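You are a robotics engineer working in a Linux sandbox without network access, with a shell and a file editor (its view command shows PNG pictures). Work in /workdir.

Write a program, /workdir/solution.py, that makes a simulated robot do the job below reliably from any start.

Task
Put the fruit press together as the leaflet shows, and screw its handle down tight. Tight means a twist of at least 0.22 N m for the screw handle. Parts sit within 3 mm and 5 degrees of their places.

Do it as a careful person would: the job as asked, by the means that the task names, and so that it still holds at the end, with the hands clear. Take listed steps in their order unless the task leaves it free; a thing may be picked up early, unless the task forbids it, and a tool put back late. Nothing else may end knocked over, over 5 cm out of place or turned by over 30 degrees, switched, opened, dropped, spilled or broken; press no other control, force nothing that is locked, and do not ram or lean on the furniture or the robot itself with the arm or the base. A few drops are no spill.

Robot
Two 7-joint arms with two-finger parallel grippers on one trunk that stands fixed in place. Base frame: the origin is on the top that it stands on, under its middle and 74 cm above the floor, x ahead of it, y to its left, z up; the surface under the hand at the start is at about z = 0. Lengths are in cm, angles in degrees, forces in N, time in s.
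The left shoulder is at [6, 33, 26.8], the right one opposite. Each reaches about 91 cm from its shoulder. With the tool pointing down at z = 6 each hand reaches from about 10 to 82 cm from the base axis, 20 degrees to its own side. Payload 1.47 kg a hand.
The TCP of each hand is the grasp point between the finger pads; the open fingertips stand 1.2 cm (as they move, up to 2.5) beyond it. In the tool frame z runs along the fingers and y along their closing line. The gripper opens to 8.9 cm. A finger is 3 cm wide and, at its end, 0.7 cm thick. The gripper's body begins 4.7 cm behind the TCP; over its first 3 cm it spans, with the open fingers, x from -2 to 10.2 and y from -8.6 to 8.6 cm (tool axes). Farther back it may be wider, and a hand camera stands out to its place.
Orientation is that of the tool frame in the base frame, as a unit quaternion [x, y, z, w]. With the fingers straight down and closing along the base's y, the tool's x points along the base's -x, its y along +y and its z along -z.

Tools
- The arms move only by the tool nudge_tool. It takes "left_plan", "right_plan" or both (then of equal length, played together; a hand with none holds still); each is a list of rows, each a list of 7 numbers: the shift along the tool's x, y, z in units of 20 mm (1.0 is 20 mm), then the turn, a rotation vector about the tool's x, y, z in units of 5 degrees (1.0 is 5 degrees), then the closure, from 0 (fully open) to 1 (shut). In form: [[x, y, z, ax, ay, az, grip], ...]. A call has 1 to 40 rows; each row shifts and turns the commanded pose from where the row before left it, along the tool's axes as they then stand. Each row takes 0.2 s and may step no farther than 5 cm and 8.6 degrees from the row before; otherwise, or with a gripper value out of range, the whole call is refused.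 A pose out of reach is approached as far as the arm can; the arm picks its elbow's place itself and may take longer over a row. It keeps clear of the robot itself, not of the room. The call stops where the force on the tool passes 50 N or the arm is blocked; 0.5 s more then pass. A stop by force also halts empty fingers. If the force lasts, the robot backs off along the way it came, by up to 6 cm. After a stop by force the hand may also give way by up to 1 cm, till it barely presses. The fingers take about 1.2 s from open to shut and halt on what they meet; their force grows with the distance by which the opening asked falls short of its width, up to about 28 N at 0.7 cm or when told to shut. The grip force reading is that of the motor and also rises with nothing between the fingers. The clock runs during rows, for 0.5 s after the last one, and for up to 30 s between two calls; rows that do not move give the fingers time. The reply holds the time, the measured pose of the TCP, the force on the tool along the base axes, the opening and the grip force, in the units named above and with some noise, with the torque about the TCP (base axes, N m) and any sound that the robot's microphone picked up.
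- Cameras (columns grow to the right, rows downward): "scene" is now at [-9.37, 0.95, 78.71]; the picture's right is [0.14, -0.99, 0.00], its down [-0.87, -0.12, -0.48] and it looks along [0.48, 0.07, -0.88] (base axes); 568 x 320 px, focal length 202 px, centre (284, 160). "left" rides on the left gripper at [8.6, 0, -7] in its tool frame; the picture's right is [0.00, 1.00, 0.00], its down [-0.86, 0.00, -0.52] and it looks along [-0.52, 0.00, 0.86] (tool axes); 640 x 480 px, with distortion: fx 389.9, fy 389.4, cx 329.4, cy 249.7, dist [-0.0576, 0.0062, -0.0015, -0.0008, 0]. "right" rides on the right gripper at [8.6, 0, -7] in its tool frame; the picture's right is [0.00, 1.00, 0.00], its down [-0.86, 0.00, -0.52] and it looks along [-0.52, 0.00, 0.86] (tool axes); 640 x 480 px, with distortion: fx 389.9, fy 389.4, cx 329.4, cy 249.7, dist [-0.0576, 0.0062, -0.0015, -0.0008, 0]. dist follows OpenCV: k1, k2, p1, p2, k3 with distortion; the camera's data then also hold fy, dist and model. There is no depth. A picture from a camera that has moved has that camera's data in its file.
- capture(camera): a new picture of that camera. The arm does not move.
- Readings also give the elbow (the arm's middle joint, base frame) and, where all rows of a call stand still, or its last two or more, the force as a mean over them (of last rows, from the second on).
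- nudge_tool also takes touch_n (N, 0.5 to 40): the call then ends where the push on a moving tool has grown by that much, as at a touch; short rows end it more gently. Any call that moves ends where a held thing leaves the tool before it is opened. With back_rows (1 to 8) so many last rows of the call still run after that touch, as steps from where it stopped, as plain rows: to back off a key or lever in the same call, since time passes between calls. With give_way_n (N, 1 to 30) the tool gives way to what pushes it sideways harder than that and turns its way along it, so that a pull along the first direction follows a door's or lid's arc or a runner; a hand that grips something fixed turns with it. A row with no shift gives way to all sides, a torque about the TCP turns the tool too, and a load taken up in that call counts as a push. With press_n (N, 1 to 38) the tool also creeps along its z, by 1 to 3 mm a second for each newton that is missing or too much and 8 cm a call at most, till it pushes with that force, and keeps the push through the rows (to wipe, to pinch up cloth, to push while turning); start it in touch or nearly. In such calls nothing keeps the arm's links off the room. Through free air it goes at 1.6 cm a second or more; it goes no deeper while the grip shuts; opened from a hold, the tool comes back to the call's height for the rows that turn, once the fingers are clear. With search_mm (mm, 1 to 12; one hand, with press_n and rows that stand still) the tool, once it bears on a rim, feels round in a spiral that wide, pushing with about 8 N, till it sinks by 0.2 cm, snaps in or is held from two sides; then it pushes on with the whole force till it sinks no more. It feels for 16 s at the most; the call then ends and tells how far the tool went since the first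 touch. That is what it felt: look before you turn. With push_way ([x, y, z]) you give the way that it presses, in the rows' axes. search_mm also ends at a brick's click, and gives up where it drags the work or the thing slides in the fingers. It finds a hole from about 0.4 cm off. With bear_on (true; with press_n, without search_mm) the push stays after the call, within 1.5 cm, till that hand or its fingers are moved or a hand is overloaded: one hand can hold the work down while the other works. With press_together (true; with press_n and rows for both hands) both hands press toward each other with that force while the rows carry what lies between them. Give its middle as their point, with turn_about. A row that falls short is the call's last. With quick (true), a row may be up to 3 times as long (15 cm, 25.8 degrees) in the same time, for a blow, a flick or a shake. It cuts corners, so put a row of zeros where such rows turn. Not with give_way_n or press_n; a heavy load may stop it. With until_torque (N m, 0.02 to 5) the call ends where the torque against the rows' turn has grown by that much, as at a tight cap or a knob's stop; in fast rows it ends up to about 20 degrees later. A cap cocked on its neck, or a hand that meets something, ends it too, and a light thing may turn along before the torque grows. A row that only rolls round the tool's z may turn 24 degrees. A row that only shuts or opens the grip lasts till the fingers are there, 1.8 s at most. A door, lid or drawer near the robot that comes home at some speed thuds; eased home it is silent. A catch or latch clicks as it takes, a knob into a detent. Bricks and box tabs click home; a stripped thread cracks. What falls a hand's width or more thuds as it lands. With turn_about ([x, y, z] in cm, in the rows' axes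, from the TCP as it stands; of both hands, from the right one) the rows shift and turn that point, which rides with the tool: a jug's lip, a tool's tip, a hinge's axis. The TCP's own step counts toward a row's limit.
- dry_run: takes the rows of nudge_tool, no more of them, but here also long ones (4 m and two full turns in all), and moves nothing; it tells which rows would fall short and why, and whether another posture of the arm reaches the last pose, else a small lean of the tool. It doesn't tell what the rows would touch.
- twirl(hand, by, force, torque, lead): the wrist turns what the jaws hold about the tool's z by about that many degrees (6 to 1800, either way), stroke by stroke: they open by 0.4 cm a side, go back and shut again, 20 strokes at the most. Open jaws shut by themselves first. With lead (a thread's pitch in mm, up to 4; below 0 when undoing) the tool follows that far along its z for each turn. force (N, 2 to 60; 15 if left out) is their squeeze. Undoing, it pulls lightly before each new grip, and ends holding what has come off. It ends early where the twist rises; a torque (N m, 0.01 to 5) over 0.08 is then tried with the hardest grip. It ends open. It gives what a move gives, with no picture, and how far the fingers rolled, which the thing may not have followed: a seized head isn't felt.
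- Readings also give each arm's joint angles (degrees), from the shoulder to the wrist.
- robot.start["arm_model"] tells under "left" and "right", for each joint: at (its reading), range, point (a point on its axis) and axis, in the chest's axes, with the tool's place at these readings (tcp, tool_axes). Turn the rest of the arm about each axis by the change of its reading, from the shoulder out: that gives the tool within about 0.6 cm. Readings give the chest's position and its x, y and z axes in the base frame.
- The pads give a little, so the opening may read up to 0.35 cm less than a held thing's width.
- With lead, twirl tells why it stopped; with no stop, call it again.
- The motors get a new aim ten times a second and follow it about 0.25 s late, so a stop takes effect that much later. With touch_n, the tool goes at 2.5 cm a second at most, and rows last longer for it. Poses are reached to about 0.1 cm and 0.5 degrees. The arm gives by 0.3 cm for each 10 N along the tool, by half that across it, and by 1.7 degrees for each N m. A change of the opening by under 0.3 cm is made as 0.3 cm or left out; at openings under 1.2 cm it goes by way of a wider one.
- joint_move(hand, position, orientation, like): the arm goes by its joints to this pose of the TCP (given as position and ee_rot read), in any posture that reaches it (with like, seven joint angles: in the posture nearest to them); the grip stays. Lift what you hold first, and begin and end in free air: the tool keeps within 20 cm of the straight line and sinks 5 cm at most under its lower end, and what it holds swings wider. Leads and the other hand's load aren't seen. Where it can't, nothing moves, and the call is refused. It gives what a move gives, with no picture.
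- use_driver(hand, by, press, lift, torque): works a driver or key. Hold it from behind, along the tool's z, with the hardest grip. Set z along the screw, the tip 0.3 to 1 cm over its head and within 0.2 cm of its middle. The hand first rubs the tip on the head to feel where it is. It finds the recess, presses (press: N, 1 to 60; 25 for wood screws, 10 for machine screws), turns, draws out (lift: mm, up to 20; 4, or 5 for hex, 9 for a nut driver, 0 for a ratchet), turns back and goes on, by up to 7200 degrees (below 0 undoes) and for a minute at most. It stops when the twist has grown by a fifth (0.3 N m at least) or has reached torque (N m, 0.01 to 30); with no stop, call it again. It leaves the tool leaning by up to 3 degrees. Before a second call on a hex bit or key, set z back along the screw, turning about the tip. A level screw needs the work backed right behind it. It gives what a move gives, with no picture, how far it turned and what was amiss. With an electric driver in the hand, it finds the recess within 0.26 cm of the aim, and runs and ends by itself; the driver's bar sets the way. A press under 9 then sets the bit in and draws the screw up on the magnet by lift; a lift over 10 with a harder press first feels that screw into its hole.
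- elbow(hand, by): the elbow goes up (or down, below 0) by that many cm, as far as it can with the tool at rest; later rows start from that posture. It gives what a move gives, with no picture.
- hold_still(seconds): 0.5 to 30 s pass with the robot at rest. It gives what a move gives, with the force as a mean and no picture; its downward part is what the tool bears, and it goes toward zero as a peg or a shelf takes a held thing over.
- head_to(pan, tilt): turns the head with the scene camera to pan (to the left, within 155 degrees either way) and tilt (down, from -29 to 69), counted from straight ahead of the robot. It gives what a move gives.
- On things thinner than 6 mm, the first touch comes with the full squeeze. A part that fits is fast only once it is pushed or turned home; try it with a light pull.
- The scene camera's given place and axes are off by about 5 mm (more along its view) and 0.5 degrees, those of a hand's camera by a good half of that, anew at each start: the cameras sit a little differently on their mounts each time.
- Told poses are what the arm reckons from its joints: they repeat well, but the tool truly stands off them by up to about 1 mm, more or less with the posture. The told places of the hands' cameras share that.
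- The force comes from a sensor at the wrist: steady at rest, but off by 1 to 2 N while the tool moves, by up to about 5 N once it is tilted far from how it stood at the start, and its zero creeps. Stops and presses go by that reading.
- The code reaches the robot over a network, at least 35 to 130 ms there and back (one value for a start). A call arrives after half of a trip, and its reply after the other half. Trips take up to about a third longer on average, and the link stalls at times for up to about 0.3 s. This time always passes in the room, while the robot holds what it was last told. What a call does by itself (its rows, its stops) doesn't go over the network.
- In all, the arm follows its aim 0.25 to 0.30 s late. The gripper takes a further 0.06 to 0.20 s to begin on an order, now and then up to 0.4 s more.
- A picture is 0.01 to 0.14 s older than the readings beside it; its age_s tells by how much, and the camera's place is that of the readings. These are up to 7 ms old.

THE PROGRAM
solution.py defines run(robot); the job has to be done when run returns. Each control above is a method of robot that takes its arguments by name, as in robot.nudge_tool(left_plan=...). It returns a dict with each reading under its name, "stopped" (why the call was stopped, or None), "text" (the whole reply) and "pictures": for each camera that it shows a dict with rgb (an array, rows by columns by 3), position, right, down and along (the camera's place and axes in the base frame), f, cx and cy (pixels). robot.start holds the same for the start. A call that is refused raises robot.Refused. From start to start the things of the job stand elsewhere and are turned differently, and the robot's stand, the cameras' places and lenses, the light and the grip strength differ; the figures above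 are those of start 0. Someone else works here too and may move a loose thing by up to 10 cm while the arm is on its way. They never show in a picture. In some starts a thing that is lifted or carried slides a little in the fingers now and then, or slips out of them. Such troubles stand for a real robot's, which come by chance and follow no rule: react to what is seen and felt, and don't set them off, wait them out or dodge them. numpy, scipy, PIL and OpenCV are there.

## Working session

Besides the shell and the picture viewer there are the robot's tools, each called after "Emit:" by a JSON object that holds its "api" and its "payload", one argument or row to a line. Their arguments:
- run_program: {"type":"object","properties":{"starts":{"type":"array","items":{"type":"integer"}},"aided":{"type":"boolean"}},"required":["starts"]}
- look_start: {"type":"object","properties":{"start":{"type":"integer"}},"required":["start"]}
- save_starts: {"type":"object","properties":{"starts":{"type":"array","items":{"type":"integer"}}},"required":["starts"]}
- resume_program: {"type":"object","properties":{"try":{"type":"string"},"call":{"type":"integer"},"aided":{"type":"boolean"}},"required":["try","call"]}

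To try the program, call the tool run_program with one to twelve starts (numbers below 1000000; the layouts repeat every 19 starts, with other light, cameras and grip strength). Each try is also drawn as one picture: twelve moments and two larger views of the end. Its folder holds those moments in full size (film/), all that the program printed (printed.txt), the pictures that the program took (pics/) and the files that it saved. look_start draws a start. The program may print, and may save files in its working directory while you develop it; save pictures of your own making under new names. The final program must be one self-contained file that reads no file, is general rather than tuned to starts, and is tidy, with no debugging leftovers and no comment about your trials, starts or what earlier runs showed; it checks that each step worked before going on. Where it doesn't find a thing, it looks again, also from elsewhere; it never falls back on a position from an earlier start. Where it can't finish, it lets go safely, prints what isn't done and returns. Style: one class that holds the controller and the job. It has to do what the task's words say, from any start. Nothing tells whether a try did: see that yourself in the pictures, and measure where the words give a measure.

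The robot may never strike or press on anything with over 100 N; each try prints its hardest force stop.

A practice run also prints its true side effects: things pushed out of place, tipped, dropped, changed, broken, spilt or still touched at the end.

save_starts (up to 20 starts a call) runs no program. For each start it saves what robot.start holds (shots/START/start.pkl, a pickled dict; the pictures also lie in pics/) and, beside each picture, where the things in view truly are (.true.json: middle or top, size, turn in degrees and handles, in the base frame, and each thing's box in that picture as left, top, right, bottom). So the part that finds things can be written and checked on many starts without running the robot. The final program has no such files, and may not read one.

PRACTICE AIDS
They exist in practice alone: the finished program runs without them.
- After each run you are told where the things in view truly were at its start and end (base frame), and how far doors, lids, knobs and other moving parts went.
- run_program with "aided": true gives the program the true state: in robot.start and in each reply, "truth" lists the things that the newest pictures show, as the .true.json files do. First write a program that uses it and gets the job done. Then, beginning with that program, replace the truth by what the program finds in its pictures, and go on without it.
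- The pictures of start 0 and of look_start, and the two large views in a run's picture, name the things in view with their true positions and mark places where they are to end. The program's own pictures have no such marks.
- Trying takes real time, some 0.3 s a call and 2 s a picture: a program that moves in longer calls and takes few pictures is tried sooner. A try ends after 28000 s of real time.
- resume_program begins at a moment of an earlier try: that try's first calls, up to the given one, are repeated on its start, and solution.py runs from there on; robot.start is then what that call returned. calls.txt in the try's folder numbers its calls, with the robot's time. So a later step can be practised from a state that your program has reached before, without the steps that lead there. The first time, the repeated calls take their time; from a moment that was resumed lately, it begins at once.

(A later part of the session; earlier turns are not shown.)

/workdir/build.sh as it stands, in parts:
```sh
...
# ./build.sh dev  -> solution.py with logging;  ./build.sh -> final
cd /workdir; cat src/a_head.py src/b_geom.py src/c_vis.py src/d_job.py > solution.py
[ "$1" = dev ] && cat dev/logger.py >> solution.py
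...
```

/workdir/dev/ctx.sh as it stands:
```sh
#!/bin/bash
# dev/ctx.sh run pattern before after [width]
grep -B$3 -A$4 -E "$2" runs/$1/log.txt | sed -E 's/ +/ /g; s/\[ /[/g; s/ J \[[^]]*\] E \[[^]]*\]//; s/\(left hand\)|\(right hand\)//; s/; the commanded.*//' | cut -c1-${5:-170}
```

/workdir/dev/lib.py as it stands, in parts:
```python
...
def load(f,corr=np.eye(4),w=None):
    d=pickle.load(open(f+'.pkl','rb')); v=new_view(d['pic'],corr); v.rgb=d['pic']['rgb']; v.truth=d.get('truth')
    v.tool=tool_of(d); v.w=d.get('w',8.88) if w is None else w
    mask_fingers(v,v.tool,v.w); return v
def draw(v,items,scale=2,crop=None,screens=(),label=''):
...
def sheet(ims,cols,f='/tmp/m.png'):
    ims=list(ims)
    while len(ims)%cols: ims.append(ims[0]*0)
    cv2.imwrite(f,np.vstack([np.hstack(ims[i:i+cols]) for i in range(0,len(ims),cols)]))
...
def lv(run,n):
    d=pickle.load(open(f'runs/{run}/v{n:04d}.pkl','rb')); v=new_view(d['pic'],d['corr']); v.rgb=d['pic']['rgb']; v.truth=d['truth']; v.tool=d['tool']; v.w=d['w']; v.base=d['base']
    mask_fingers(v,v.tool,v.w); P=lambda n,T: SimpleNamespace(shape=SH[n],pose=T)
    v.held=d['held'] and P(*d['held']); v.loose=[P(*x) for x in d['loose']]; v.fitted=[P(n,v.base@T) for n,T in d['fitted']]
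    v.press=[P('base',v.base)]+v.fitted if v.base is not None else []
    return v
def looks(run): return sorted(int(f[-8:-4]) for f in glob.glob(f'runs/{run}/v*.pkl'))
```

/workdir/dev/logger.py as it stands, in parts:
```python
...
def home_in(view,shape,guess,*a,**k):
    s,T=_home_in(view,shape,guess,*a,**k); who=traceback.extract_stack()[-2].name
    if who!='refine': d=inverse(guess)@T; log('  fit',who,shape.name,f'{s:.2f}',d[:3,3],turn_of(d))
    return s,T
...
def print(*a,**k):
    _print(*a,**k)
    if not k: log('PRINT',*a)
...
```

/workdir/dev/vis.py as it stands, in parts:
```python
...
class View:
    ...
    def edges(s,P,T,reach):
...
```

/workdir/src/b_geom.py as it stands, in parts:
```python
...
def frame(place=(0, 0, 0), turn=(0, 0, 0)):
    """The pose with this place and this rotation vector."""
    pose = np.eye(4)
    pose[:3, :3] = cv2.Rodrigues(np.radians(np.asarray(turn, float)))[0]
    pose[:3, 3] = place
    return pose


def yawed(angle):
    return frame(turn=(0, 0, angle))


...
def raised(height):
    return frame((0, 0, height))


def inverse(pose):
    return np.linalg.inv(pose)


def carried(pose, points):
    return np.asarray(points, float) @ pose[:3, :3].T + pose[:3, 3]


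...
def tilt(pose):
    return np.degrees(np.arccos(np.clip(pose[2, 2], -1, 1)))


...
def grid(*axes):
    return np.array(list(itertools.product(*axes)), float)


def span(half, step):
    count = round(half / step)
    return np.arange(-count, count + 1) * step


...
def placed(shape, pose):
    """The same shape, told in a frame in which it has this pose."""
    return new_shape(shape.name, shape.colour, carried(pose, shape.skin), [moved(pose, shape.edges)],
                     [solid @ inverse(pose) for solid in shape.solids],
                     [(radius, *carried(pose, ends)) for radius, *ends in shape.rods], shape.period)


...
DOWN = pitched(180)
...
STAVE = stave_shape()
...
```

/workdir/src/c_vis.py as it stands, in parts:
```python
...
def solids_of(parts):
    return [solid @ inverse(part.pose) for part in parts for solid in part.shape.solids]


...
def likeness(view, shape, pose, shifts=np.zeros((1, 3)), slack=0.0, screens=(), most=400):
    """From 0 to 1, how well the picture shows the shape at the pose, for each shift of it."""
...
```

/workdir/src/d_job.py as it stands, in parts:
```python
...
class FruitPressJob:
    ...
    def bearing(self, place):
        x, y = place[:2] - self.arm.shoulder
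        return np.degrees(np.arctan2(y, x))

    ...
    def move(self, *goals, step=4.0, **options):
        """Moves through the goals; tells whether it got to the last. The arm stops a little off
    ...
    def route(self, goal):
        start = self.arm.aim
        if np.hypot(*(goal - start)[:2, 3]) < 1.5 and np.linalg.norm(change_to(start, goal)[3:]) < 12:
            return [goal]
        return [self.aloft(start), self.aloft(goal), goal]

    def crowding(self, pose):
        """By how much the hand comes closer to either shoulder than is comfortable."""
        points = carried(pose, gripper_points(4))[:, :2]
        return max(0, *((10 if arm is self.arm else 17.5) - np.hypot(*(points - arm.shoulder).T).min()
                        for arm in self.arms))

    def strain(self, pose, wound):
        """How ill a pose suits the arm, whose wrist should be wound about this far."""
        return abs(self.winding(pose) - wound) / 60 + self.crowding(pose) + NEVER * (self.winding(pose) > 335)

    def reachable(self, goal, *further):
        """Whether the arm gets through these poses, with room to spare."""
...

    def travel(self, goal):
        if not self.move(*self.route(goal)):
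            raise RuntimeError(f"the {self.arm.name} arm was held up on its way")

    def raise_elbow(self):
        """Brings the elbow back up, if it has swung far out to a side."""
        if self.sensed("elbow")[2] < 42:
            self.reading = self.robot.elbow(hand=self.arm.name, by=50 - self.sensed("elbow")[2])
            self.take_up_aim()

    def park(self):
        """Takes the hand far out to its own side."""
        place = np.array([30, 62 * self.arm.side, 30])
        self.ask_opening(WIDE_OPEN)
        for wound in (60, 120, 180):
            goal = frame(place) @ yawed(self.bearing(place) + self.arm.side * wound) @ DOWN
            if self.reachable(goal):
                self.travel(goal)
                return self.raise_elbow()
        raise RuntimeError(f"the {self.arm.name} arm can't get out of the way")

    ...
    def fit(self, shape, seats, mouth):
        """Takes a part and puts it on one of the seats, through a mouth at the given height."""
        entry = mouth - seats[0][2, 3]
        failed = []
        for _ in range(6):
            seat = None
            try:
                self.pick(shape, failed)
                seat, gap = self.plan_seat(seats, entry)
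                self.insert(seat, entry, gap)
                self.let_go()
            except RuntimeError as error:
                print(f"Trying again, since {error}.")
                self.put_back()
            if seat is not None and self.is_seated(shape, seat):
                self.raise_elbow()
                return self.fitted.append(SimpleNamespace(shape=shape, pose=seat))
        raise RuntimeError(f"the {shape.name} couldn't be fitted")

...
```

Emit:
{"api": "run_program", "payload": {
  "starts": [43,48,49,50,51,52,53,54,55,56],
  "aided": true
}}

```text
start 43: the program ran to its end; ended at 755 s after 457 calls; force stops 0; side effects: none; picture: runs/016_start43/film.png
truly, at the start (base frame, cm): fruit press base middle [21.4, 22.0, 8.2], turned -90.0 degrees; basket stave middle [29.9, 60.1, 5.8], turned -86.0 degrees; basket stave middle [30.3, 53.5, 5.8], turned -86.0 degrees; basket stave middle [30.8, 46.9, 5.8], turned -86.0 degrees; basket stave middle [31.2, 40.3, 5.8], turned -86.0 degrees; basket stave middle [34.9, 60.4, 5.8], turned -86.0 degrees; basket stave middle [35.3, 53.8, 5.8], turned -86.0 degrees; basket stave middle [36.2, 40.6, 5.8], turned -86.0 degrees; basket hoop middle [28.5, 4.0, 1.7], turned -13.0 degrees; sieve disc middle [19.2, 39.6, 2.0], turned -128.0 degrees; pressing plate middle [10.9, 53.4, 2.6], turned -56.0 degrees; spacer block middle [33.1, -13.0, 2.1], turned -90.0 degrees; spacer block middle [23.3, -13.2, 2.1], turned 134.0 degrees; thrust washer middle [16.1, -12.5, 1.9], turned -90.0 degrees; screw handle middle [16.1, 1.0, 2.0], turned -90.0 degrees; fruit press leaflet middle [50.7, -9.3, 13.3], turned -92.0 degrees
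truly, at the end (base frame, cm): fruit press base middle [21.4, 22.0, 8.2], turned -90.0 degrees; basket stave middle [22.3, 27.6, 7.6], turned 0.0 degrees; basket stave middle [16.7, 22.0, 7.6], turned -90.0 degrees; basket stave middle [18.4, 18.0, 7.6], turned -45.0 degrees; basket stave middle [27.9, 22.0, 7.6], turned -90.0 degrees; basket stave middle [26.3, 26.0, 7.6], turned -45.0 degrees; basket stave middle [26.3, 18.0, 7.6], turned -135.0 degrees; basket stave middle [22.3, 16.4, 7.6], turned -180.0 degrees; basket hoop middle [22.4, 22.0, 12.1], turned 45.0 degrees; pressing plate middle [22.2, 22.0, 7.0], turned 158.0 degrees; spacer block middle [22.4, 22.1, 10.3], turned 91.0 degrees; spacer block middle [22.4, 22.0, 12.9], turned -61.0 degrees; thrust washer middle [22.4, 21.9, 14.5], turned -30.0 degrees; screw handle middle [22.3, 22.0, 16.0], turned 115.0 degrees; hoop board middle [24.6, -4.5, 0.8], turned -90.0 degrees; stave rack middle [25.6, 49.9, 1.3], turned -86.0 degrees
Trying again, since the right arm can't get out of the way.
Trying again, since the right arm can't get out of the way.
The press is put together and its handle is tight.
The hand isn't clear, since the left arm was held up on its way.

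start 48: the program ran to its end; ended at 778 s after 453 calls; force stops 0; side effects: none; picture: runs/016_start48/film.png
truly, at the start (base frame, cm): fruit press base middle [32.5, 7.3, 8.2], turned -91.0 degrees; basket stave middle [39.6, 43.4, 5.8], turned -90.0 degrees; basket stave middle [39.6, 36.8, 5.8], turned -90.0 degrees; basket stave middle [39.6, 30.2, 5.8], turned -90.0 degrees; basket stave middle [39.6, 23.6, 5.8], turned -90.0 degrees; basket stave middle [44.6, 43.4, 5.8], turned -90.0 degrees; basket stave middle [44.6, 36.8, 5.8], turned -90.0 degrees; basket stave middle [44.6, 30.2, 5.8], turned -90.0 degrees; basket stave middle [44.6, 23.6, 5.8], turned -90.0 degrees; basket hoop middle [38.6, -10.3, 1.7], turned -4.0 degrees; sieve disc middle [24.0, 24.2, 2.0], turned 64.0 degrees; pressing plate middle [29.9, 46.8, 2.8], turned 70.0 degrees; spacer block middle [43.5, -29.3, 2.1], turned -54.0 degrees; spacer block middle [34.8, -28.0, 2.1], turned -90.0 degrees; thrust washer middle [26.1, -27.5, 1.9], turned -90.0 degrees; screw handle middle [26.1, -14.0, 2.0], turned -90.0 degrees
truly, at the end (base frame, cm): fruit press base middle [32.5, 7.3, 8.2], turned -91.0 degrees; basket stave middle [37.5, 11.2, 7.6], turned -47.0 degrees; basket stave middle [27.9, 7.4, 7.6], turned -91.0 degrees; basket stave middle [39.0, 7.1, 7.6], turned -92.0 degrees; basket stave middle [33.3, 1.7, 7.6], turned 178.0 degrees; basket stave middle [33.6, 12.9, 7.6], turned 178.0 degrees; basket stave middle [37.3, 3.2, 7.6], turned -137.0 degrees; basket stave middle [29.4, 3.4, 7.6], turned 133.0 degrees; basket stave middle [29.6, 11.4, 7.6], turned -137.0 degrees; basket hoop middle [33.5, 7.3, 12.1], turned -1.0 degrees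; pressing plate middle [33.4, 7.2, 7.0], turned 11.0 degrees; spacer block middle [33.6, 7.2, 12.9], turned -26.0 degrees; spacer block middle [33.6, 7.3, 10.3], turned -61.0 degrees; thrust washer middle [33.4, 7.4, 14.5], turned 5.0 degrees; screw handle middle [33.5, 7.3, 16.0], turned -68.0 degrees; stave rack middle [34.6, 33.5, 1.3], turned -90.0 degrees
Trying again, since the washer slipped out of the fingers.
The press is put together and its handle is tight.

start 49: the program ran to its end; ended at 2409 s after 1072 calls; force stops 0; side effects: none; picture: runs/016_start49/film.png
truly, at the start (base frame, cm): fruit press base middle [32.7, -2.7, 8.2], turned -92.0 degrees; basket stave middle [40.3, 36.0, 5.8], turned -85.0 degrees; basket stave middle [40.8, 29.4, 5.8], turned -85.0 degrees; basket stave middle [41.4, 22.8, 5.8], turned -85.0 degrees; basket stave middle [41.9, 16.2, 5.8], turned -85.0 degrees; basket stave middle [45.3, 36.4, 5.8], turned -85.0 degrees; basket stave middle [45.8, 29.8, 5.8], turned -85.0 degrees; basket stave middle [46.3, 23.2, 5.8], turned -85.0 degrees; basket stave middle [46.9, 16.6, 5.8], turned -85.0 degrees; basket hoop middle [40.8, -21.5, 1.7], turned -80.0 degrees; sieve disc middle [26.6, 17.7, 2.0], turned 172.0 degrees; pressing plate middle [20.0, 32.6, 2.5], turned -43.0 degrees; spacer block middle [43.1, -38.0, 2.1], turned -90.0 degrees; spacer block middle [32.7, -33.4, 2.1], turned 71.0 degrees; thrust washer middle [26.1, -37.5, 1.9], turned -90.0 degrees; screw handle middle [26.1, -24.0, 2.0], turned -90.0 degrees
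truly, at the end (base frame, cm): fruit press base middle [32.7, -2.7, 8.2], turned -92.0 degrees; basket stave middle [28.0, -2.5, 7.6], turned -92.0 degrees; basket stave middle [33.9, 2.9, 7.6], turned 178.0 degrees; basket stave middle [33.4, -8.3, 7.6], turned 178.0 degrees; basket stave middle [39.2, -2.9, 7.6], turned -92.0 degrees; basket stave middle [46.0, 15.4, 3.1], turned 57.0 degrees; basket stave middle [29.8, 1.4, 7.6], turned -137.0 degrees; basket stave middle [37.4, -6.8, 7.6], turned -137.0 degrees; basket stave middle [29.5, -6.5, 7.6], turned 133.0 degrees; basket hoop middle [40.8, -21.5, 1.7], turned -80.0 degrees; sieve disc middle [33.5, -2.7, 3.8], turned -172.0 degrees; pressing plate middle [20.0, 32.6, 2.5], turned -43.0 degrees; spacer block middle [43.1, -38.0, 2.1], turned -90.0 degrees; spacer block middle [32.7, -33.4, 2.1], turned 71.0 degrees; thrust washer middle [26.1, -37.5, 1.9], turned -90.0 degrees; screw handle middle [26.1, -24.0, 2.0], turned -90.0 degrees
Trying again, since the stave slipped out of the fingers.
Trying again, since the stave wasn't found.
Trying again, since the stave wasn't found.
Trying again, since the stave wasn't found.
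Trying again, since the stave wasn't found.
Trying again, since the stave wasn't found.
Stopped, since the stave couldn't be fitted. Not done: fit 1 x stave, fit 1 x hoop, fit 1 x pressing plate, fit 2 x spacer block, fit 1 x washer, fit 1 x handle, screw the handle tight.

start 50: the program ran to its end; ended at 791 s after 486 calls; force stops 0; side effects: none; picture: runs/016_start50/film.png
truly, at the start (base frame, cm): fruit press base middle [31.4, 7.0, 8.2], turned -90.0 degrees; basket stave middle [39.6, 43.4, 5.8], turned -90.0 degrees; basket stave middle [39.6, 36.8, 5.8], turned -90.0 degrees; basket stave middle [39.6, 30.2, 5.8], turned -90.0 degrees; basket stave middle [39.6, 23.6, 5.8], turned -90.0 degrees; basket stave middle [44.6, 43.4, 5.8], turned -90.0 degrees; basket stave middle [44.6, 36.8, 5.8], turned -90.0 degrees; basket stave middle [44.6, 30.2, 5.8], turned -90.0 degrees; basket stave middle [44.6, 23.6, 5.8], turned -90.0 degrees; basket hoop middle [37.3, -11.4, 1.7], turned -176.0 degrees; sieve disc middle [24.2, 21.7, 2.0], turned 180.0 degrees; pressing plate middle [20.0, 44.7, 2.6], turned -88.0 degrees; spacer block middle [44.1, -25.7, 2.1], turned 78.0 degrees; spacer block middle [35.3, -24.4, 2.1], turned 102.0 degrees; thrust washer middle [26.1, -27.5, 1.9], turned -90.0 degrees; screw handle middle [26.1, -14.0, 2.0], turned -90.0 degrees
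truly, at the end (base frame, cm): fruit press base middle [31.4, 7.0, 8.2], turned -90.0 degrees; basket stave middle [32.3, 12.6, 7.6], turned 180.0 degrees; basket stave middle [36.3, 3.0, 7.6], turned -135.0 degrees; basket stave middle [37.9, 6.9, 7.6], turned -90.0 degrees; basket stave middle [26.7, 7.0, 7.6], turned -90.0 degrees; basket stave middle [28.4, 11.0, 7.6], turned -135.0 degrees; basket stave middle [36.3, 10.9, 7.6], turned -45.0 degrees; basket stave middle [28.3, 3.0, 7.6], turned 135.0 degrees; basket hoop middle [32.3, 7.0, 12.1], turned -180.0 degrees; pressing plate middle [32.2, 7.0, 7.0], turned -124.0 degrees; spacer block middle [32.3, 6.9, 10.3], turned 106.0 degrees; spacer block middle [32.2, 7.0, 12.9], turned 135.0 degrees; thrust washer middle [32.2, 7.0, 14.5], turned -59.0 degrees; screw handle middle [32.3, 7.0, 16.0], turned -68.0 degrees; stave rack middle [34.6, 33.5, 1.3], turned -90.0 degrees
Trying again, since the stave slipped out of the fingers.
Trying again, since the washer slipped out of the fingers.
The press is put together and its handle is tight.

start 51: the program ran to its end; ended at 702 s after 392 calls; force stops 0; side effects: none; picture: runs/016_start51/film.png
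truly, at the start (base frame, cm): fruit press base middle [33.5, 16.3, 8.2], turned -83.0 degrees; basket stave middle [39.6, 53.4, 5.8], turned -90.0 degrees; basket stave middle [39.6, 46.8, 5.8], turned -90.0 degrees; basket stave middle [39.6, 40.2, 5.8], turned -90.0 degrees; basket stave middle [39.6, 33.6, 5.8], turned -90.0 degrees; basket stave middle [44.6, 53.4, 5.8], turned -90.0 degrees; basket stave middle [44.6, 46.8, 5.8], turned -90.0 degrees; basket stave middle [44.6, 40.2, 5.8], turned -90.0 degrees; basket stave middle [44.6, 33.6, 5.8], turned -90.0 degrees; basket hoop middle [37.5, -4.4, 1.7], turned -175.0 degrees; sieve disc middle [28.3, 33.2, 2.0], turned 71.0 degrees; pressing plate middle [26.1, 56.9, 2.8], turned -155.0 degrees; spacer block middle [43.1, -18.0, 2.1], turned -90.0 degrees; spacer block middle [34.1, -16.2, 2.1], turned -146.0 degrees; thrust washer middle [26.1, -17.5, 1.9], turned -90.0 degrees; screw handle middle [26.1, -4.0, 2.0], turned -90.0 degrees
truly, at the end (base frame, cm): fruit press base middle [33.5, 16.3, 8.2], turned -83.0 degrees; basket stave middle [33.8, 22.0, 7.6], turned -173.0 degrees; basket stave middle [37.9, 20.8, 7.6], turned -38.0 degrees; basket stave middle [28.9, 15.8, 7.6], turned -84.0 degrees; basket stave middle [35.0, 10.9, 7.6], turned -174.0 degrees; basket stave middle [30.9, 12.1, 7.6], turned 142.0 degrees; basket stave middle [40.0, 17.0, 7.6], turned -83.0 degrees; basket stave middle [38.8, 12.9, 7.6], turned -128.0 degrees; basket stave middle [30.0, 19.9, 7.6], turned -128.0 degrees; basket hoop middle [34.4, 16.5, 12.1], turned -173.0 degrees; pressing plate middle [34.4, 16.4, 7.0], turned 149.0 degrees; spacer block middle [34.5, 16.5, 12.9], turned -69.0 degrees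; spacer block middle [34.4, 16.5, 10.3], turned -127.0 degrees; thrust washer middle [34.4, 16.5, 14.5], turned -74.0 degrees; screw handle middle [34.4, 16.4, 16.0], turned -60.0 degrees; stave rack middle [34.6, 43.5, 1.3], turned -90.0 degrees
The press is put together and its handle is tight.

start 52: the program ran to its end; ended at 677 s after 384 calls; force stops 0; side effects: none; picture: runs/016_start52/film.png
truly, at the start (base frame, cm): fruit press base middle [31.8, 6.0, 8.2], turned -90.0 degrees; basket stave middle [39.6, 43.4, 5.8], turned -90.0 degrees; basket stave middle [39.6, 36.8, 5.8], turned -90.0 degrees; basket stave middle [39.6, 30.2, 5.8], turned -90.0 degrees; basket stave middle [39.6, 23.6, 5.8], turned -90.0 degrees; basket stave middle [44.6, 43.4, 5.8], turned -90.0 degrees; basket stave middle [44.6, 36.8, 5.8], turned -90.0 degrees; basket stave middle [44.6, 30.2, 5.8], turned -90.0 degrees; basket stave middle [44.6, 23.6, 5.8], turned -90.0 degrees; basket hoop middle [42.2, -16.0, 1.7], turned 3.0 degrees; sieve disc middle [29.9, 24.3, 2.0], turned 76.0 degrees; pressing plate middle [29.7, 45.2, 2.8], turned 85.0 degrees; spacer block middle [44.7, -29.3, 2.1], turned 104.0 degrees; spacer block middle [34.8, -28.0, 2.1], turned -90.0 degrees; thrust washer middle [26.1, -27.5, 1.9], turned -90.0 degrees; screw handle middle [26.1, -14.0, 2.0], turned -90.0 degrees
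truly, at the end (base frame, cm): fruit press base middle [31.8, 6.0, 8.2], turned -90.0 degrees; basket stave middle [28.8, 2.0, 7.6], turned 136.0 degrees; basket stave middle [32.7, 11.6, 7.6], turned -180.0 degrees; basket stave middle [36.6, 2.0, 7.6], turned -135.0 degrees; basket stave middle [28.7, 9.9, 7.6], turned -135.0 degrees; basket stave middle [36.7, 10.0, 7.6], turned -44.0 degrees; basket stave middle [38.3, 6.0, 7.6], turned -89.0 degrees; basket stave middle [27.1, 5.9, 7.6], turned -90.0 degrees; basket stave middle [32.7, 0.3, 7.6], turned -180.0 degrees; basket hoop middle [32.7, 6.0, 12.1], turned 1.0 degrees; pressing plate middle [32.6, 5.9, 7.0], turned 39.0 degrees; spacer block middle [32.7, 6.0, 12.9], turned 134.0 degrees; spacer block middle [32.8, 5.9, 10.3], turned -60.0 degrees; thrust washer middle [32.7, 5.9, 14.5], turned -60.0 degrees; screw handle middle [32.7, 6.0, 16.0], turned -66.0 degrees; stave rack middle [34.6, 33.5, 1.3], turned -90.0 degrees
The press is put together and its handle is tight.

start 53: the program ran to its end; ended at 689 s after 430 calls; force stops 0; side effects: none; picture: runs/016_start53/film.png
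truly, at the start (base frame, cm): fruit press base middle [27.3, 11.3, 8.2], turned -83.0 degrees; basket stave middle [34.6, 48.4, 5.8], turned -90.0 degrees; basket stave middle [34.6, 41.8, 5.8], turned -90.0 degrees; basket stave middle [34.6, 35.2, 5.8], turned -90.0 degrees; basket stave middle [34.6, 28.6, 5.8], turned -90.0 degrees; basket stave middle [39.6, 48.4, 5.8], turned -90.0 degrees; basket stave middle [39.6, 41.8, 5.8], turned -90.0 degrees; basket stave middle [39.6, 35.2, 5.8], turned -90.0 degrees; basket stave middle [39.6, 28.6, 5.8], turned -90.0 degrees; basket hoop middle [33.8, -9.9, 1.7], turned 92.0 degrees; sieve disc middle [20.2, 33.7, 2.0], turned 14.0 degrees; pressing plate middle [22.0, 54.8, 2.5], turned -105.0 degrees; spacer block middle [38.5, -24.2, 2.1], turned 12.0 degrees; spacer block middle [27.6, -22.7, 2.1], turned -20.0 degrees; thrust washer middle [21.1, -22.5, 1.9], turned -90.0 degrees; screw handle middle [21.1, -9.0, 2.0], turned -90.0 degrees
truly, at the end (base frame, cm): fruit press base middle [27.3, 11.3, 8.2], turned -83.0 degrees; basket stave middle [22.7, 10.7, 7.6], turned -83.0 degrees; basket stave middle [33.8, 12.2, 7.6], turned -83.0 degrees; basket stave middle [27.6, 17.0, 7.6], turned -173.0 degrees; basket stave middle [24.7, 7.0, 7.6], turned 142.0 degrees; basket stave middle [31.7, 15.9, 7.6], turned -38.0 degrees; basket stave middle [32.7, 8.0, 7.6], turned -128.0 degrees; basket stave middle [28.9, 5.9, 7.6], turned -173.0 degrees; basket hoop middle [28.3, 11.4, 12.1], turned 97.0 degrees; pressing plate middle [28.3, 11.5, 7.0], turned -172.0 degrees; spacer block middle [28.3, 11.4, 12.9], turned 50.0 degrees; spacer block middle [28.3, 11.5, 10.3], turned -4.0 degrees; thrust washer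 middle [28.3, 11.5, 14.5], turned -129.0 degrees; screw handle middle [28.2, 11.5, 16.0], turned -60.0 degrees; stave rack middle [29.6, 38.5, 1.3], turned -90.0 degrees
The press is put together and its handle is tight.

start 54: the program ran to its end; ended at 682 s after 432 calls; force stops 0; side effects: none; picture: runs/016_start54/film.png
truly, at the start (base frame, cm): fruit press base middle [33.1, 11.5, 8.2], turned -85.0 degrees; basket stave middle [39.6, 48.4, 5.8], turned -90.0 degrees; basket stave middle [39.6, 41.8, 5.8], turned -90.0 degrees; basket stave middle [39.6, 35.2, 5.8], turned -90.0 degrees; basket stave middle [39.6, 28.6, 5.8], turned -90.0 degrees; basket stave middle [44.6, 48.4, 5.8], turned -90.0 degrees; basket stave middle [44.6, 41.8, 5.8], turned -90.0 degrees; basket stave middle [44.6, 35.2, 5.8], turned -90.0 degrees; basket stave middle [44.6, 28.6, 5.8], turned -90.0 degrees; basket hoop middle [39.4, -9.0, 1.7], turned -90.0 degrees; sieve disc middle [20.4, 30.9, 1.8], turned -34.0 degrees; pressing plate middle [28.2, 48.3, 2.8], turned 56.0 degrees; spacer block middle [43.1, -23.0, 2.1], turned -90.0 degrees; spacer block middle [34.8, -23.0, 2.1], turned -90.0 degrees; thrust washer middle [26.1, -22.5, 1.9], turned -90.0 degrees; screw handle middle [26.1, -9.0, 2.0], turned -90.0 degrees
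truly, at the end (base frame, cm): fruit press base middle [33.1, 11.5, 8.2], turned -85.0 degrees; basket stave middle [28.4, 11.0, 7.6], turned -85.0 degrees; basket stave middle [33.5, 17.1, 7.6], turned -175.0 degrees; basket stave middle [39.6, 12.0, 7.6], turned -85.0 degrees; basket stave middle [37.6, 15.9, 7.6], turned -40.0 degrees; basket stave middle [30.4, 7.2, 7.6], turned 140.0 degrees; basket stave middle [29.7, 15.1, 7.6], turned -130.0 degrees; basket stave middle [38.3, 8.0, 7.6], turned -130.0 degrees; basket stave middle [34.5, 6.0, 7.6], turned -175.0 degrees; basket hoop middle [34.0, 11.6, 12.1], turned -85.0 degrees; pressing plate middle [34.0, 11.6, 7.0], turned 0.0 degrees; spacer block middle [34.0, 11.6, 10.3], turned -85.0 degrees; spacer block middle [33.9, 11.7, 12.9], turned -85.0 degrees; thrust washer middle [33.9, 11.6, 14.5], turned -85.0 degrees; screw handle middle [34.0, 11.5, 16.0], turned -61.0 degrees; stave rack middle [34.6, 38.5, 1.3], turned -90.0 degrees
The press is put together and its handle is tight.

start 55: the program ran to its end; ended at 703 s after 403 calls; force stops 0; side effects: none; picture: runs/016_start55/film.png
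truly, at the start (base frame, cm): fruit press base middle [26.4, 12.0, 8.2], turned -90.0 degrees; basket stave middle [35.4, 49.3, 5.8], turned -89.0 degrees; basket stave middle [35.5, 42.7, 5.8], turned -89.0 degrees; basket stave middle [35.7, 36.2, 5.8], turned -89.0 degrees; basket stave middle [35.9, 29.6, 5.8], turned -89.0 degrees; basket stave middle [40.4, 49.5, 5.8], turned -89.0 degrees; basket stave middle [40.5, 42.9, 5.8], turned -89.0 degrees; basket stave middle [40.7, 36.3, 5.8], turned -89.0 degrees; basket stave middle [40.9, 29.7, 5.8], turned -89.0 degrees; basket hoop middle [35.0, -8.5, 1.7], turned -91.0 degrees; sieve disc middle [27.9, 28.7, 2.0], turned -16.0 degrees; pressing plate middle [19.8, 52.4, 2.8], turned 46.0 degrees; spacer block middle [38.5, -22.5, 2.1], turned -91.0 degrees; spacer block middle [28.8, -21.0, 2.1], turned 105.0 degrees; thrust washer middle [21.5, -21.8, 1.9], turned -91.0 degrees; screw handle middle [21.7, -8.3, 2.0], turned -91.0 degrees
truly, at the end (base frame, cm): fruit press base middle [26.4, 12.0, 8.2], turned -90.0 degrees; basket stave middle [27.3, 17.6, 7.6], turned 180.0 degrees; basket stave middle [27.3, 6.4, 7.6], turned 180.0 degrees; basket stave middle [32.9, 12.0, 7.6], turned -90.0 degrees; basket stave middle [21.7, 12.0, 7.6], turned -90.0 degrees; basket stave middle [31.3, 16.0, 7.6], turned -45.0 degrees; basket stave middle [23.4, 8.0, 7.6], turned 135.0 degrees; basket stave middle [31.2, 8.0, 7.6], turned -135.0 degrees; basket hoop middle [27.4, 12.0, 12.1], turned -90.0 degrees; pressing plate middle [27.2, 12.1, 7.0], turned -24.0 degrees; spacer block middle [27.4, 11.9, 12.9], turned -75.0 degrees; spacer block middle [27.4, 12.0, 10.3], turned 120.0 degrees; thrust washer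 middle [27.3, 11.9, 14.5], turned -107.0 degrees; screw handle middle [27.3, 12.0, 16.0], turned -67.0 degrees; stave rack middle [30.6, 39.3, 1.3], turned -89.0 degrees
The press is put together and its handle is tight.

start 56: the program ran to its end; ended at 719 s after 472 calls; force stops 0; side effects: none; picture: runs/016_start56/film.png
truly, at the start (base frame, cm): fruit press base middle [28.2, 1.3, 8.2], turned -88.0 degrees; basket stave middle [34.6, 38.4, 5.8], turned -90.0 degrees; basket stave middle [34.6, 31.8, 5.8], turned -90.0 degrees; basket stave middle [34.6, 25.2, 5.8], turned -90.0 degrees; basket stave middle [34.6, 18.6, 5.8], turned -90.0 degrees; basket stave middle [39.6, 38.4, 5.8], turned -90.0 degrees; basket stave middle [39.6, 31.8, 5.8], turned -90.0 degrees; basket stave middle [39.6, 25.2, 5.8], turned -90.0 degrees; basket stave middle [39.6, 18.6, 5.8], turned -90.0 degrees; basket hoop middle [34.7, -18.8, 1.7], turned -90.0 degrees; sieve disc middle [17.6, 21.5, 2.0], turned -135.0 degrees; pressing plate middle [17.8, 37.0, 2.8], turned -106.0 degrees; spacer block middle [38.3, -32.9, 2.1], turned -90.0 degrees; spacer block middle [31.1, -30.6, 2.1], turned -58.0 degrees; thrust washer middle [21.4, -32.3, 1.9], turned -90.0 degrees; screw handle middle [21.4, -18.8, 2.0], turned -90.0 degrees
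truly, at the end (base frame, cm): fruit press base middle [28.2, 1.3, 8.2], turned -88.0 degrees; basket stave middle [23.5, 1.2, 7.6], turned -88.0 degrees; basket stave middle [34.7, 1.5, 7.6], turned -88.0 degrees; basket stave middle [29.2, -4.3, 7.6], turned -178.0 degrees; basket stave middle [28.9, 7.0, 7.6], turned -178.0 degrees; basket stave middle [25.2, -2.8, 7.6], turned 137.0 degrees; basket stave middle [25.0, 5.2, 7.6], turned -133.0 degrees; basket stave middle [33.1, -2.5, 7.6], turned -133.0 degrees; basket stave middle [32.9, 5.4, 7.6], turned 137.0 degrees; basket hoop middle [29.1, 1.3, 12.1], turned -89.0 degrees; pressing plate middle [29.1, 1.3, 7.0], turned 98.0 degrees; spacer block middle [29.1, 1.3, 10.3], turned -60.0 degrees; spacer block middle [29.1, 1.3, 12.9], turned -28.0 degrees; thrust washer middle [29.1, 1.3, 14.5], turned 2.0 degrees; screw handle middle [29.1, 1.4, 16.0], turned -65.0 degrees; stave rack middle [29.6, 28.5, 1.3], turned -90.0 degrees
The press is put together and its handle is tight.
```

```bash
cd /workdir && cp -r src src_016
for s in 48 49 50; do dev/ctx.sh 016_start$s slipped 3 0; done; echo; grep -B4 -A1 "PRINT" runs/016_start43/log.txt | sed -E 's/ +/ /g; s/\[ /[/g; s/F \[[^]]*\] Mz [^ ]* //' | cut -c1-260
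cat > dev/t_s.py <<'E'
exec(open('dev/lib.py').read())
run='016_start49'; ims=[]; seen=[]
for n in looks(run):
    d=pickle.load(open(f'runs/{run}/v{n:04d}.pkl','rb'))
    t=[t for t in d['truth'] if 'stave' in t['name'] and t['tilt']>5]
    if t: seen.append(n); last=t
print(seen[:20],last)
for n in seen[0:1]+seen[4:6]: ims.append(draw(lv(run,n),[],1,label=f'{run} {n}'))
sheet(ims,3)
E
python3 dev/t_s.py
```

```text
[274 416] r 3 [26.1, -27.71, 6.63] F [-0.1, -0.5, -1.4] Mz 0.02 w 3.79
[275 417] SEAT washer [0. 0. 14.2] h30.0 t0.0 gap 0
[276 417] r 14 [27.39, -21.9, 22.07] F [-0.2, -0.5, -0.8] Mz 0.02 w 0.0 heard: thud stopped in row 6 : the held thing left the tool
[276 419] PRINT Trying again, since the washer slipped out of the fingers.
[178 259] l 3 [45.38, 36.33, 13.73] F [0.1, -0.3, 0.2] Mz -0.01 w 0.99
[179 260] SEAT stave [3.96 3.96 2.6 ] h-45.0 t0.0 gap 0
[180 260] l 19 [41.43, 17.83, 29.94] F [0.0, -0.2, 0.4] Mz -0.02 w 0.0 heard: thud stopped in row 11 : the held thing left the tool
[180 263] PRINT Trying again, since the stave slipped out of the fingers.
[116 171] l 7 {'touch_n': 8} [44.7, 23.46, 11.25] F [0.1, 0.1, -0.1] Mz -0.01 w 2.99
[117 173] l 1 [44.7, 23.49, 11.23] F [0.1, -0.1, -0.3] Mz -0.01 w 1.01
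[118 174] l 3 [44.69, 23.5, 13.81] F [0.2, -0.1, -0.4] Mz -0.01 w 0.0 stopped in row 3 : the held thing left the tool
[118 176] PRINT Trying again, since the stave slipped out of the fingers.
--
[305 433] r 3 [26.08, -27.47, 6.66] F [0.2, 0.5, -0.3] Mz -0.01 w 3.82
[306 434] SEAT washer [0. 0. 14.2] h30.0 t0.0 gap 0
[307 434] r 14 [26.21, -27.25, 21.74] F [0.1, 0.6, 0.1] Mz 0.0 w 0.0 stopped in row 5 : the held thing left the tool
[307 436] PRINT Trying again, since the washer slipped out of the fingers.

[307 457] r 3 [22.39, 21.97, 19.7] w 4.61 J [91, 23, -21, 94, 8, 65, -172] E [8, -17, 52] right hand out of reach, approached as far as the arm can: row 3 (row 3: the arm would meet the other arm; short by 0.8 cm and 0.0 degrees)
[308 458] fit is_seated washer 0.87 [-0.02 -0.08 -0.05] [-0.07 0.16 0. ]
[308 458] SEATED washer True
[315 458] GRASP right handle [16.13 0.97 0.74] h-90.0 t0.0 none dry 91
[318 458] PRINT Trying again, since the right arm can't get out of the way.
[319 458] r 1 [22.4, 21.97, 19.67] w 5.39 J [91, 23, -21, 94, 9, 65, -172] E [8, -17, 52]
[320 462] r 3 [22.38, 21.95, 19.96] w 5.39 J [91, 22, -21, 94, 8, 66, -172] E [8, -17, 52] right hand out of reach, approached as far as the arm can: row 1 (row 1: the arm would meet the other arm; short by 1.1 cm and 0.0 degrees)
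[327 462] GRASP right handle [16.13 0.97 0.74] h-90.0 t0.0 none dry 101
[330 462] PRINT Trying again, since the right arm can't get out of the way.
[331 462] r 1 [22.56, 21.83, 19.83] w 6.12 J [91, 23, -21, 94, 8, 65, -172] E [8, -17, 52]
--
[451 744] l 1 [22.33, 22.01, 17.81] w 4.03 J [16, -63, 16, 168, 15, 74, -61] E [-17, 38, 45]
[452 745] l 3 [22.29, 22.02, 21.78] w 4.03 J [14, -63, 15, 162, 13, 81, -62] E [-17, 38, 44]
[453 747] l 25 [22.32, 21.99, 21.78] w 4.96 J [-32, -87, 39, 158, 41, 104, 82] E [-17, 15, 32]
[454 752] fit see_handle handle 0.77 [0.03 0.02 -0.09] [-0.01 -0.03 13.88]
[454 752] PRINT The press is put together and its handle is tight.
[456 752] l 24 [22.35, 22.08, 21.85] w 8.84 J [-28, -84, 38, 158, 39, 101, 84] E [-18, 17, 34] stopped in row 3 (left hand): the arm was blocked (arm near the robot's body); the commanded pose is now the measured one
[456 755] PRINT The hand isn't clear, since the left arm was held up on its way.
[457 755] END st7.6 st7.6 st7.6 st7.6 st7.6 st7.6 st7.6 ho12.1[0.06 0.03] pl7.0 bl10.3 bl12.9 wa14.5 ha16.0 bo0.8[2.26 -26.47] ra1.3
[183, 186, 189, 192, 195, 198, 201, 204, 207, 210, 213, 216, 221, 224, 227, 230, 233, 236, 239, 242] [{'name': 'basket stave', 'centre': [46.0, 15.4, 3.1], 'size': [3.6, 1.0, 10.0], 'yaw': 57.0, 'tilt': 90, 'foot_top_z': [2.6, 3.6]}]
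```

View /tmp/m.png

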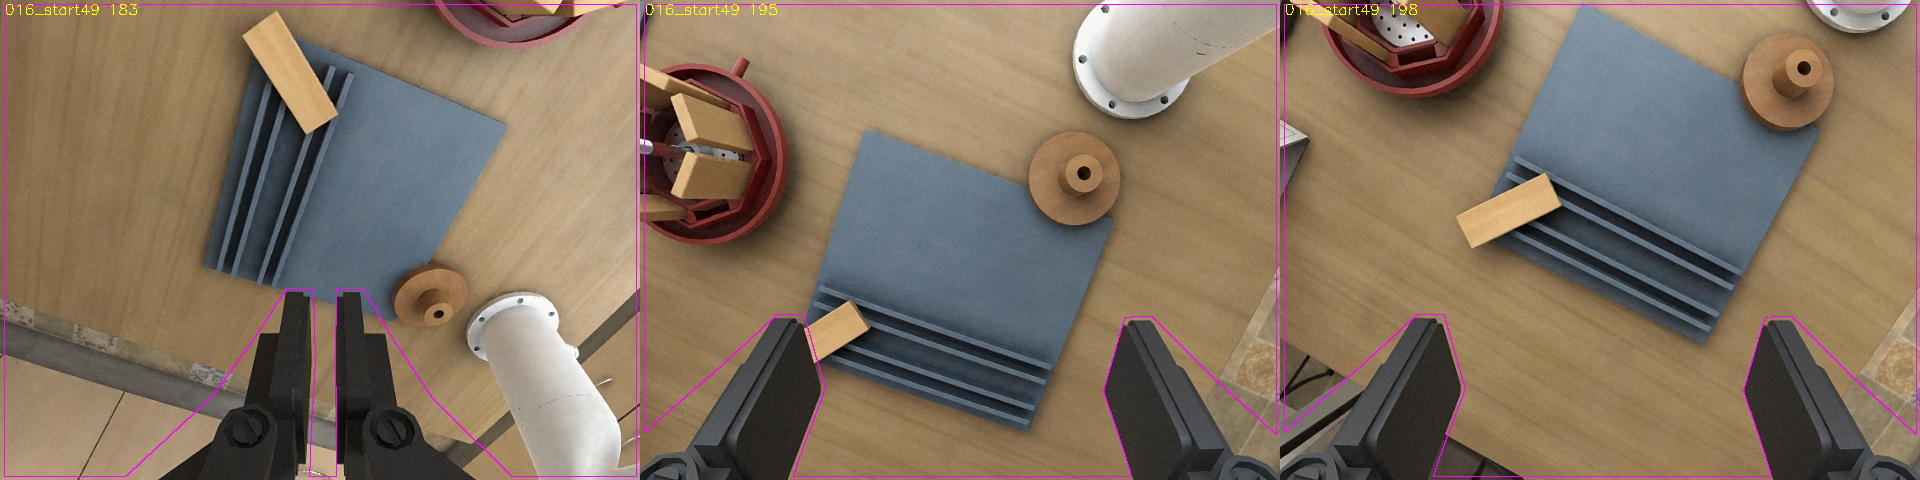

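```bash
cd /workdir && python3 - <<'E'
p='src/d_job.py'; s=open(p).read()
def rep(a,b):
    global s
    assert s.count(a)==1,(s.count(a),a)
    s=s.replace(a,b)
rep('/ 60 + self.crowding(pose) +','/ 60 + 3 * self.crowding(pose) +')
rep('''    def travel(self, goal):
        if not self.move''','''    def travel(self, goal):
        if not self.held:
            self.raise_elbow()
        if not self.move''')
rep('''        for wound in (60, 120, 180):
            goal = frame(place) @ yawed(self.bearing(place) + self.arm.side * wound) @ DOWN
            if self.reachable(goal):
                self.travel(goal)
                return self.raise_elbow()
''','''        for wound in (60, 120, 180, 270):
            self.raise_elbow()
            goal = frame(place) @ yawed(self.bearing(place) + self.arm.side * wound) @ DOWN
            if self.reachable(goal) and self.move(*self.route(goal)):
                return
''')
rep('''                self.raise_elbow()
                return self.fitted''','''                return self.fitted''')
open(p,'w').write(s)
E
cat > dev/askew.py <<'E'
def fallen_poses(shape):
    """Ways in which a fallen part may lie, in coarse steps, with its middle over the origin."""
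    slopes = np.arange(0, 91 if shape.name in ("stave","spacer block","washer","handle") else 181, 22.5)
    for slope, spin, ground in itertools.product(slopes, np.arange(0, shape.period or 1, 45), (1.5, 6)):
        for way in range(0, 360 if slope % 180 else 45 if shape.period else 1, 15):
            pose = yawed(way) @ frame(turn=(slope, 0, 0)) @ yawed(spin)
            points = carried(pose, shape.edges[:, :3])
            yield frame((*-points.mean(0)[:2], ground - points[:, 2].min())) @ pose

def settle(view, shape, guess, screens=()):
    middle = raised(shape.height / 2)
    centred = placed(shape, inverse(middle))
    turns = [frame(turn=t) for t in grid((-8,0,8),(-8,0,8),(-15,0,15) if shape.period else [0])]
    score, pose = home_in(view, centred, guess @ middle, grid(span(0.6,0.3),span(0.6,0.3),span(0.6,0.3)), turns, [2,2,2,15,15,25], screens)
    return score, pose @ inverse(middle)

def spot_fallen(view, shape, around, radius, screens=(), top=20):
    shifts = grid(span(5.6, 0.8), span(5.6, 0.8), [0])
    tries = []
    for tile, rest in itertools.product(grid(span(radius, 12), span(radius, 12), [0]) + [*around[:2], 0], list(fallen_poses(shape))):
        scores = likeness(view, shape, frame(tile) @ rest, shifts, 0.45, (), 50)
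        tries.append((scores.max(), frame(tile + shifts[scores.argmax()]) @ rest))
    tries.sort(key=lambda e: -e[0])
    return tries
E
cat > dev/t_ask.py <<'E'
exec(open('dev/lib.py').read()); exec(open('dev/askew.py').read())
import time
ims=[]
for run,n in (('015_start41',94),('015_start41',97),('015_start41',100),('015_start41',214),('015_start41',219),('016_start49',198)):
    v=lv(run,n); t=[t for t in v.truth if 'stave' in t['name'] and t['tilt']>5][0]; c=np.array(t['centre'])
    t0=time.time(); tr=spot_fallen(v,STAVE,c+(3,-4,0),12); t1=time.time()
    cen=lambda T: carried(T,(0,0,5))
    near=[i for i,(s,T) in enumerate(tr) if np.hypot(*(cen(T)-c)[:2])<1.5][:3]
    scr=solids_of(v.press+v.loose)
    fits=sorted([settle(v,STAVE,T,scr)+(i,) for i,(s,T) in enumerate(tr[:20])],key=lambda f:-f[0])
    print(run,n,len(tr),'%.0fs %.0fs'%(t1-t0,time.time()-t1),'top %.2f'%tr[0][0],[(i,round(tr[i][0],2)) for i in near],[(round(s,2),i,round(np.linalg.norm(cen(T)-c),1),round(tilt(T))) for s,T,i in fits[:6]])
    ims.append(draw(v,[(STAVE,T) for s,T,i in fits[:1]],1,screens=scr,label=f'{run} {n}'))
sheet(ims,3)
E
python3 dev/t_ask.py | sed 's/np.float64//g'
```

```text
015_start41 94 7128 9s 3s top 0.96 [(221, (0.81)), (264, (0.8)), (306, (0.79))] [((0.81), 10, (13.8), 67), ((0.79), 15, (13.6), 67), ((0.69), 17, (10.9), 30), ((0.65), 2, (11.6), 67), ((0.62), 14, (12.2), 19), ((0.61), 0, (11.0), 22)]
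015_start41 97 7128 9s 3s top 0.99 [(199, (0.89)), (824, (0.81)), (1194, (0.78))] [((0.66), 13, (25.0), 82), ((0.62), 3, (25.2), 83), ((0.6), 4, (26.3), 22), ((0.59), 8, (23.1), 87), ((0.53), 19, (26.6), 45), ((0.5), 2, (25.4), 89)]
015_start41 100 7128 9s 3s top 0.99 [(308, (0.79)), (470, (0.76)), (945, (0.72))] [((0.72), 7, (12.4), 2), ((0.71), 14, (16.0), 21), ((0.68), 12, (14.2), 23), ((0.65), 0, (13.4), 17), ((0.63), 17, (15.1), 15), ((0.59), 6, (13.2), 22)]
015_start41 214 7128 9s 3s top 1.00 [(75, (0.89)), (221, (0.84)), (290, (0.83))] [((0.96), 9, (17.6), 17), ((0.94), 5, (9.8), 1), ((0.93), 3, (13.6), 1), ((0.9), 1, (13.8), 8), ((0.87), 8, (17.6), 17), ((0.82), 7, (13.3), 4)]
015_start41 219 7128 8s 3s top 0.99 [(0, (0.99)), (23, (0.94)), (451, (0.84))] [((0.95), 1, (9.6), 0), ((0.94), 11, (9.5), 1), ((0.89), 15, (10.9), 9), ((0.84), 6, (17.9), 23), ((0.82), 14, (16.6), 3), ((0.8), 0, (0.4), 55)]
016_start49 198 7128 9s 3s top 1.00 [(1, (0.99)), (3, (0.96)), (6, (0.93))] [((0.96), 15, (0.3), 87), ((0.95), 3, (0.6), 95), ((0.92), 1, (0.7), 70), ((0.92), 12, (21.0), 68), ((0.92), 6, (0.6), 68), ((0.91), 7, (0.6), 85)]
```

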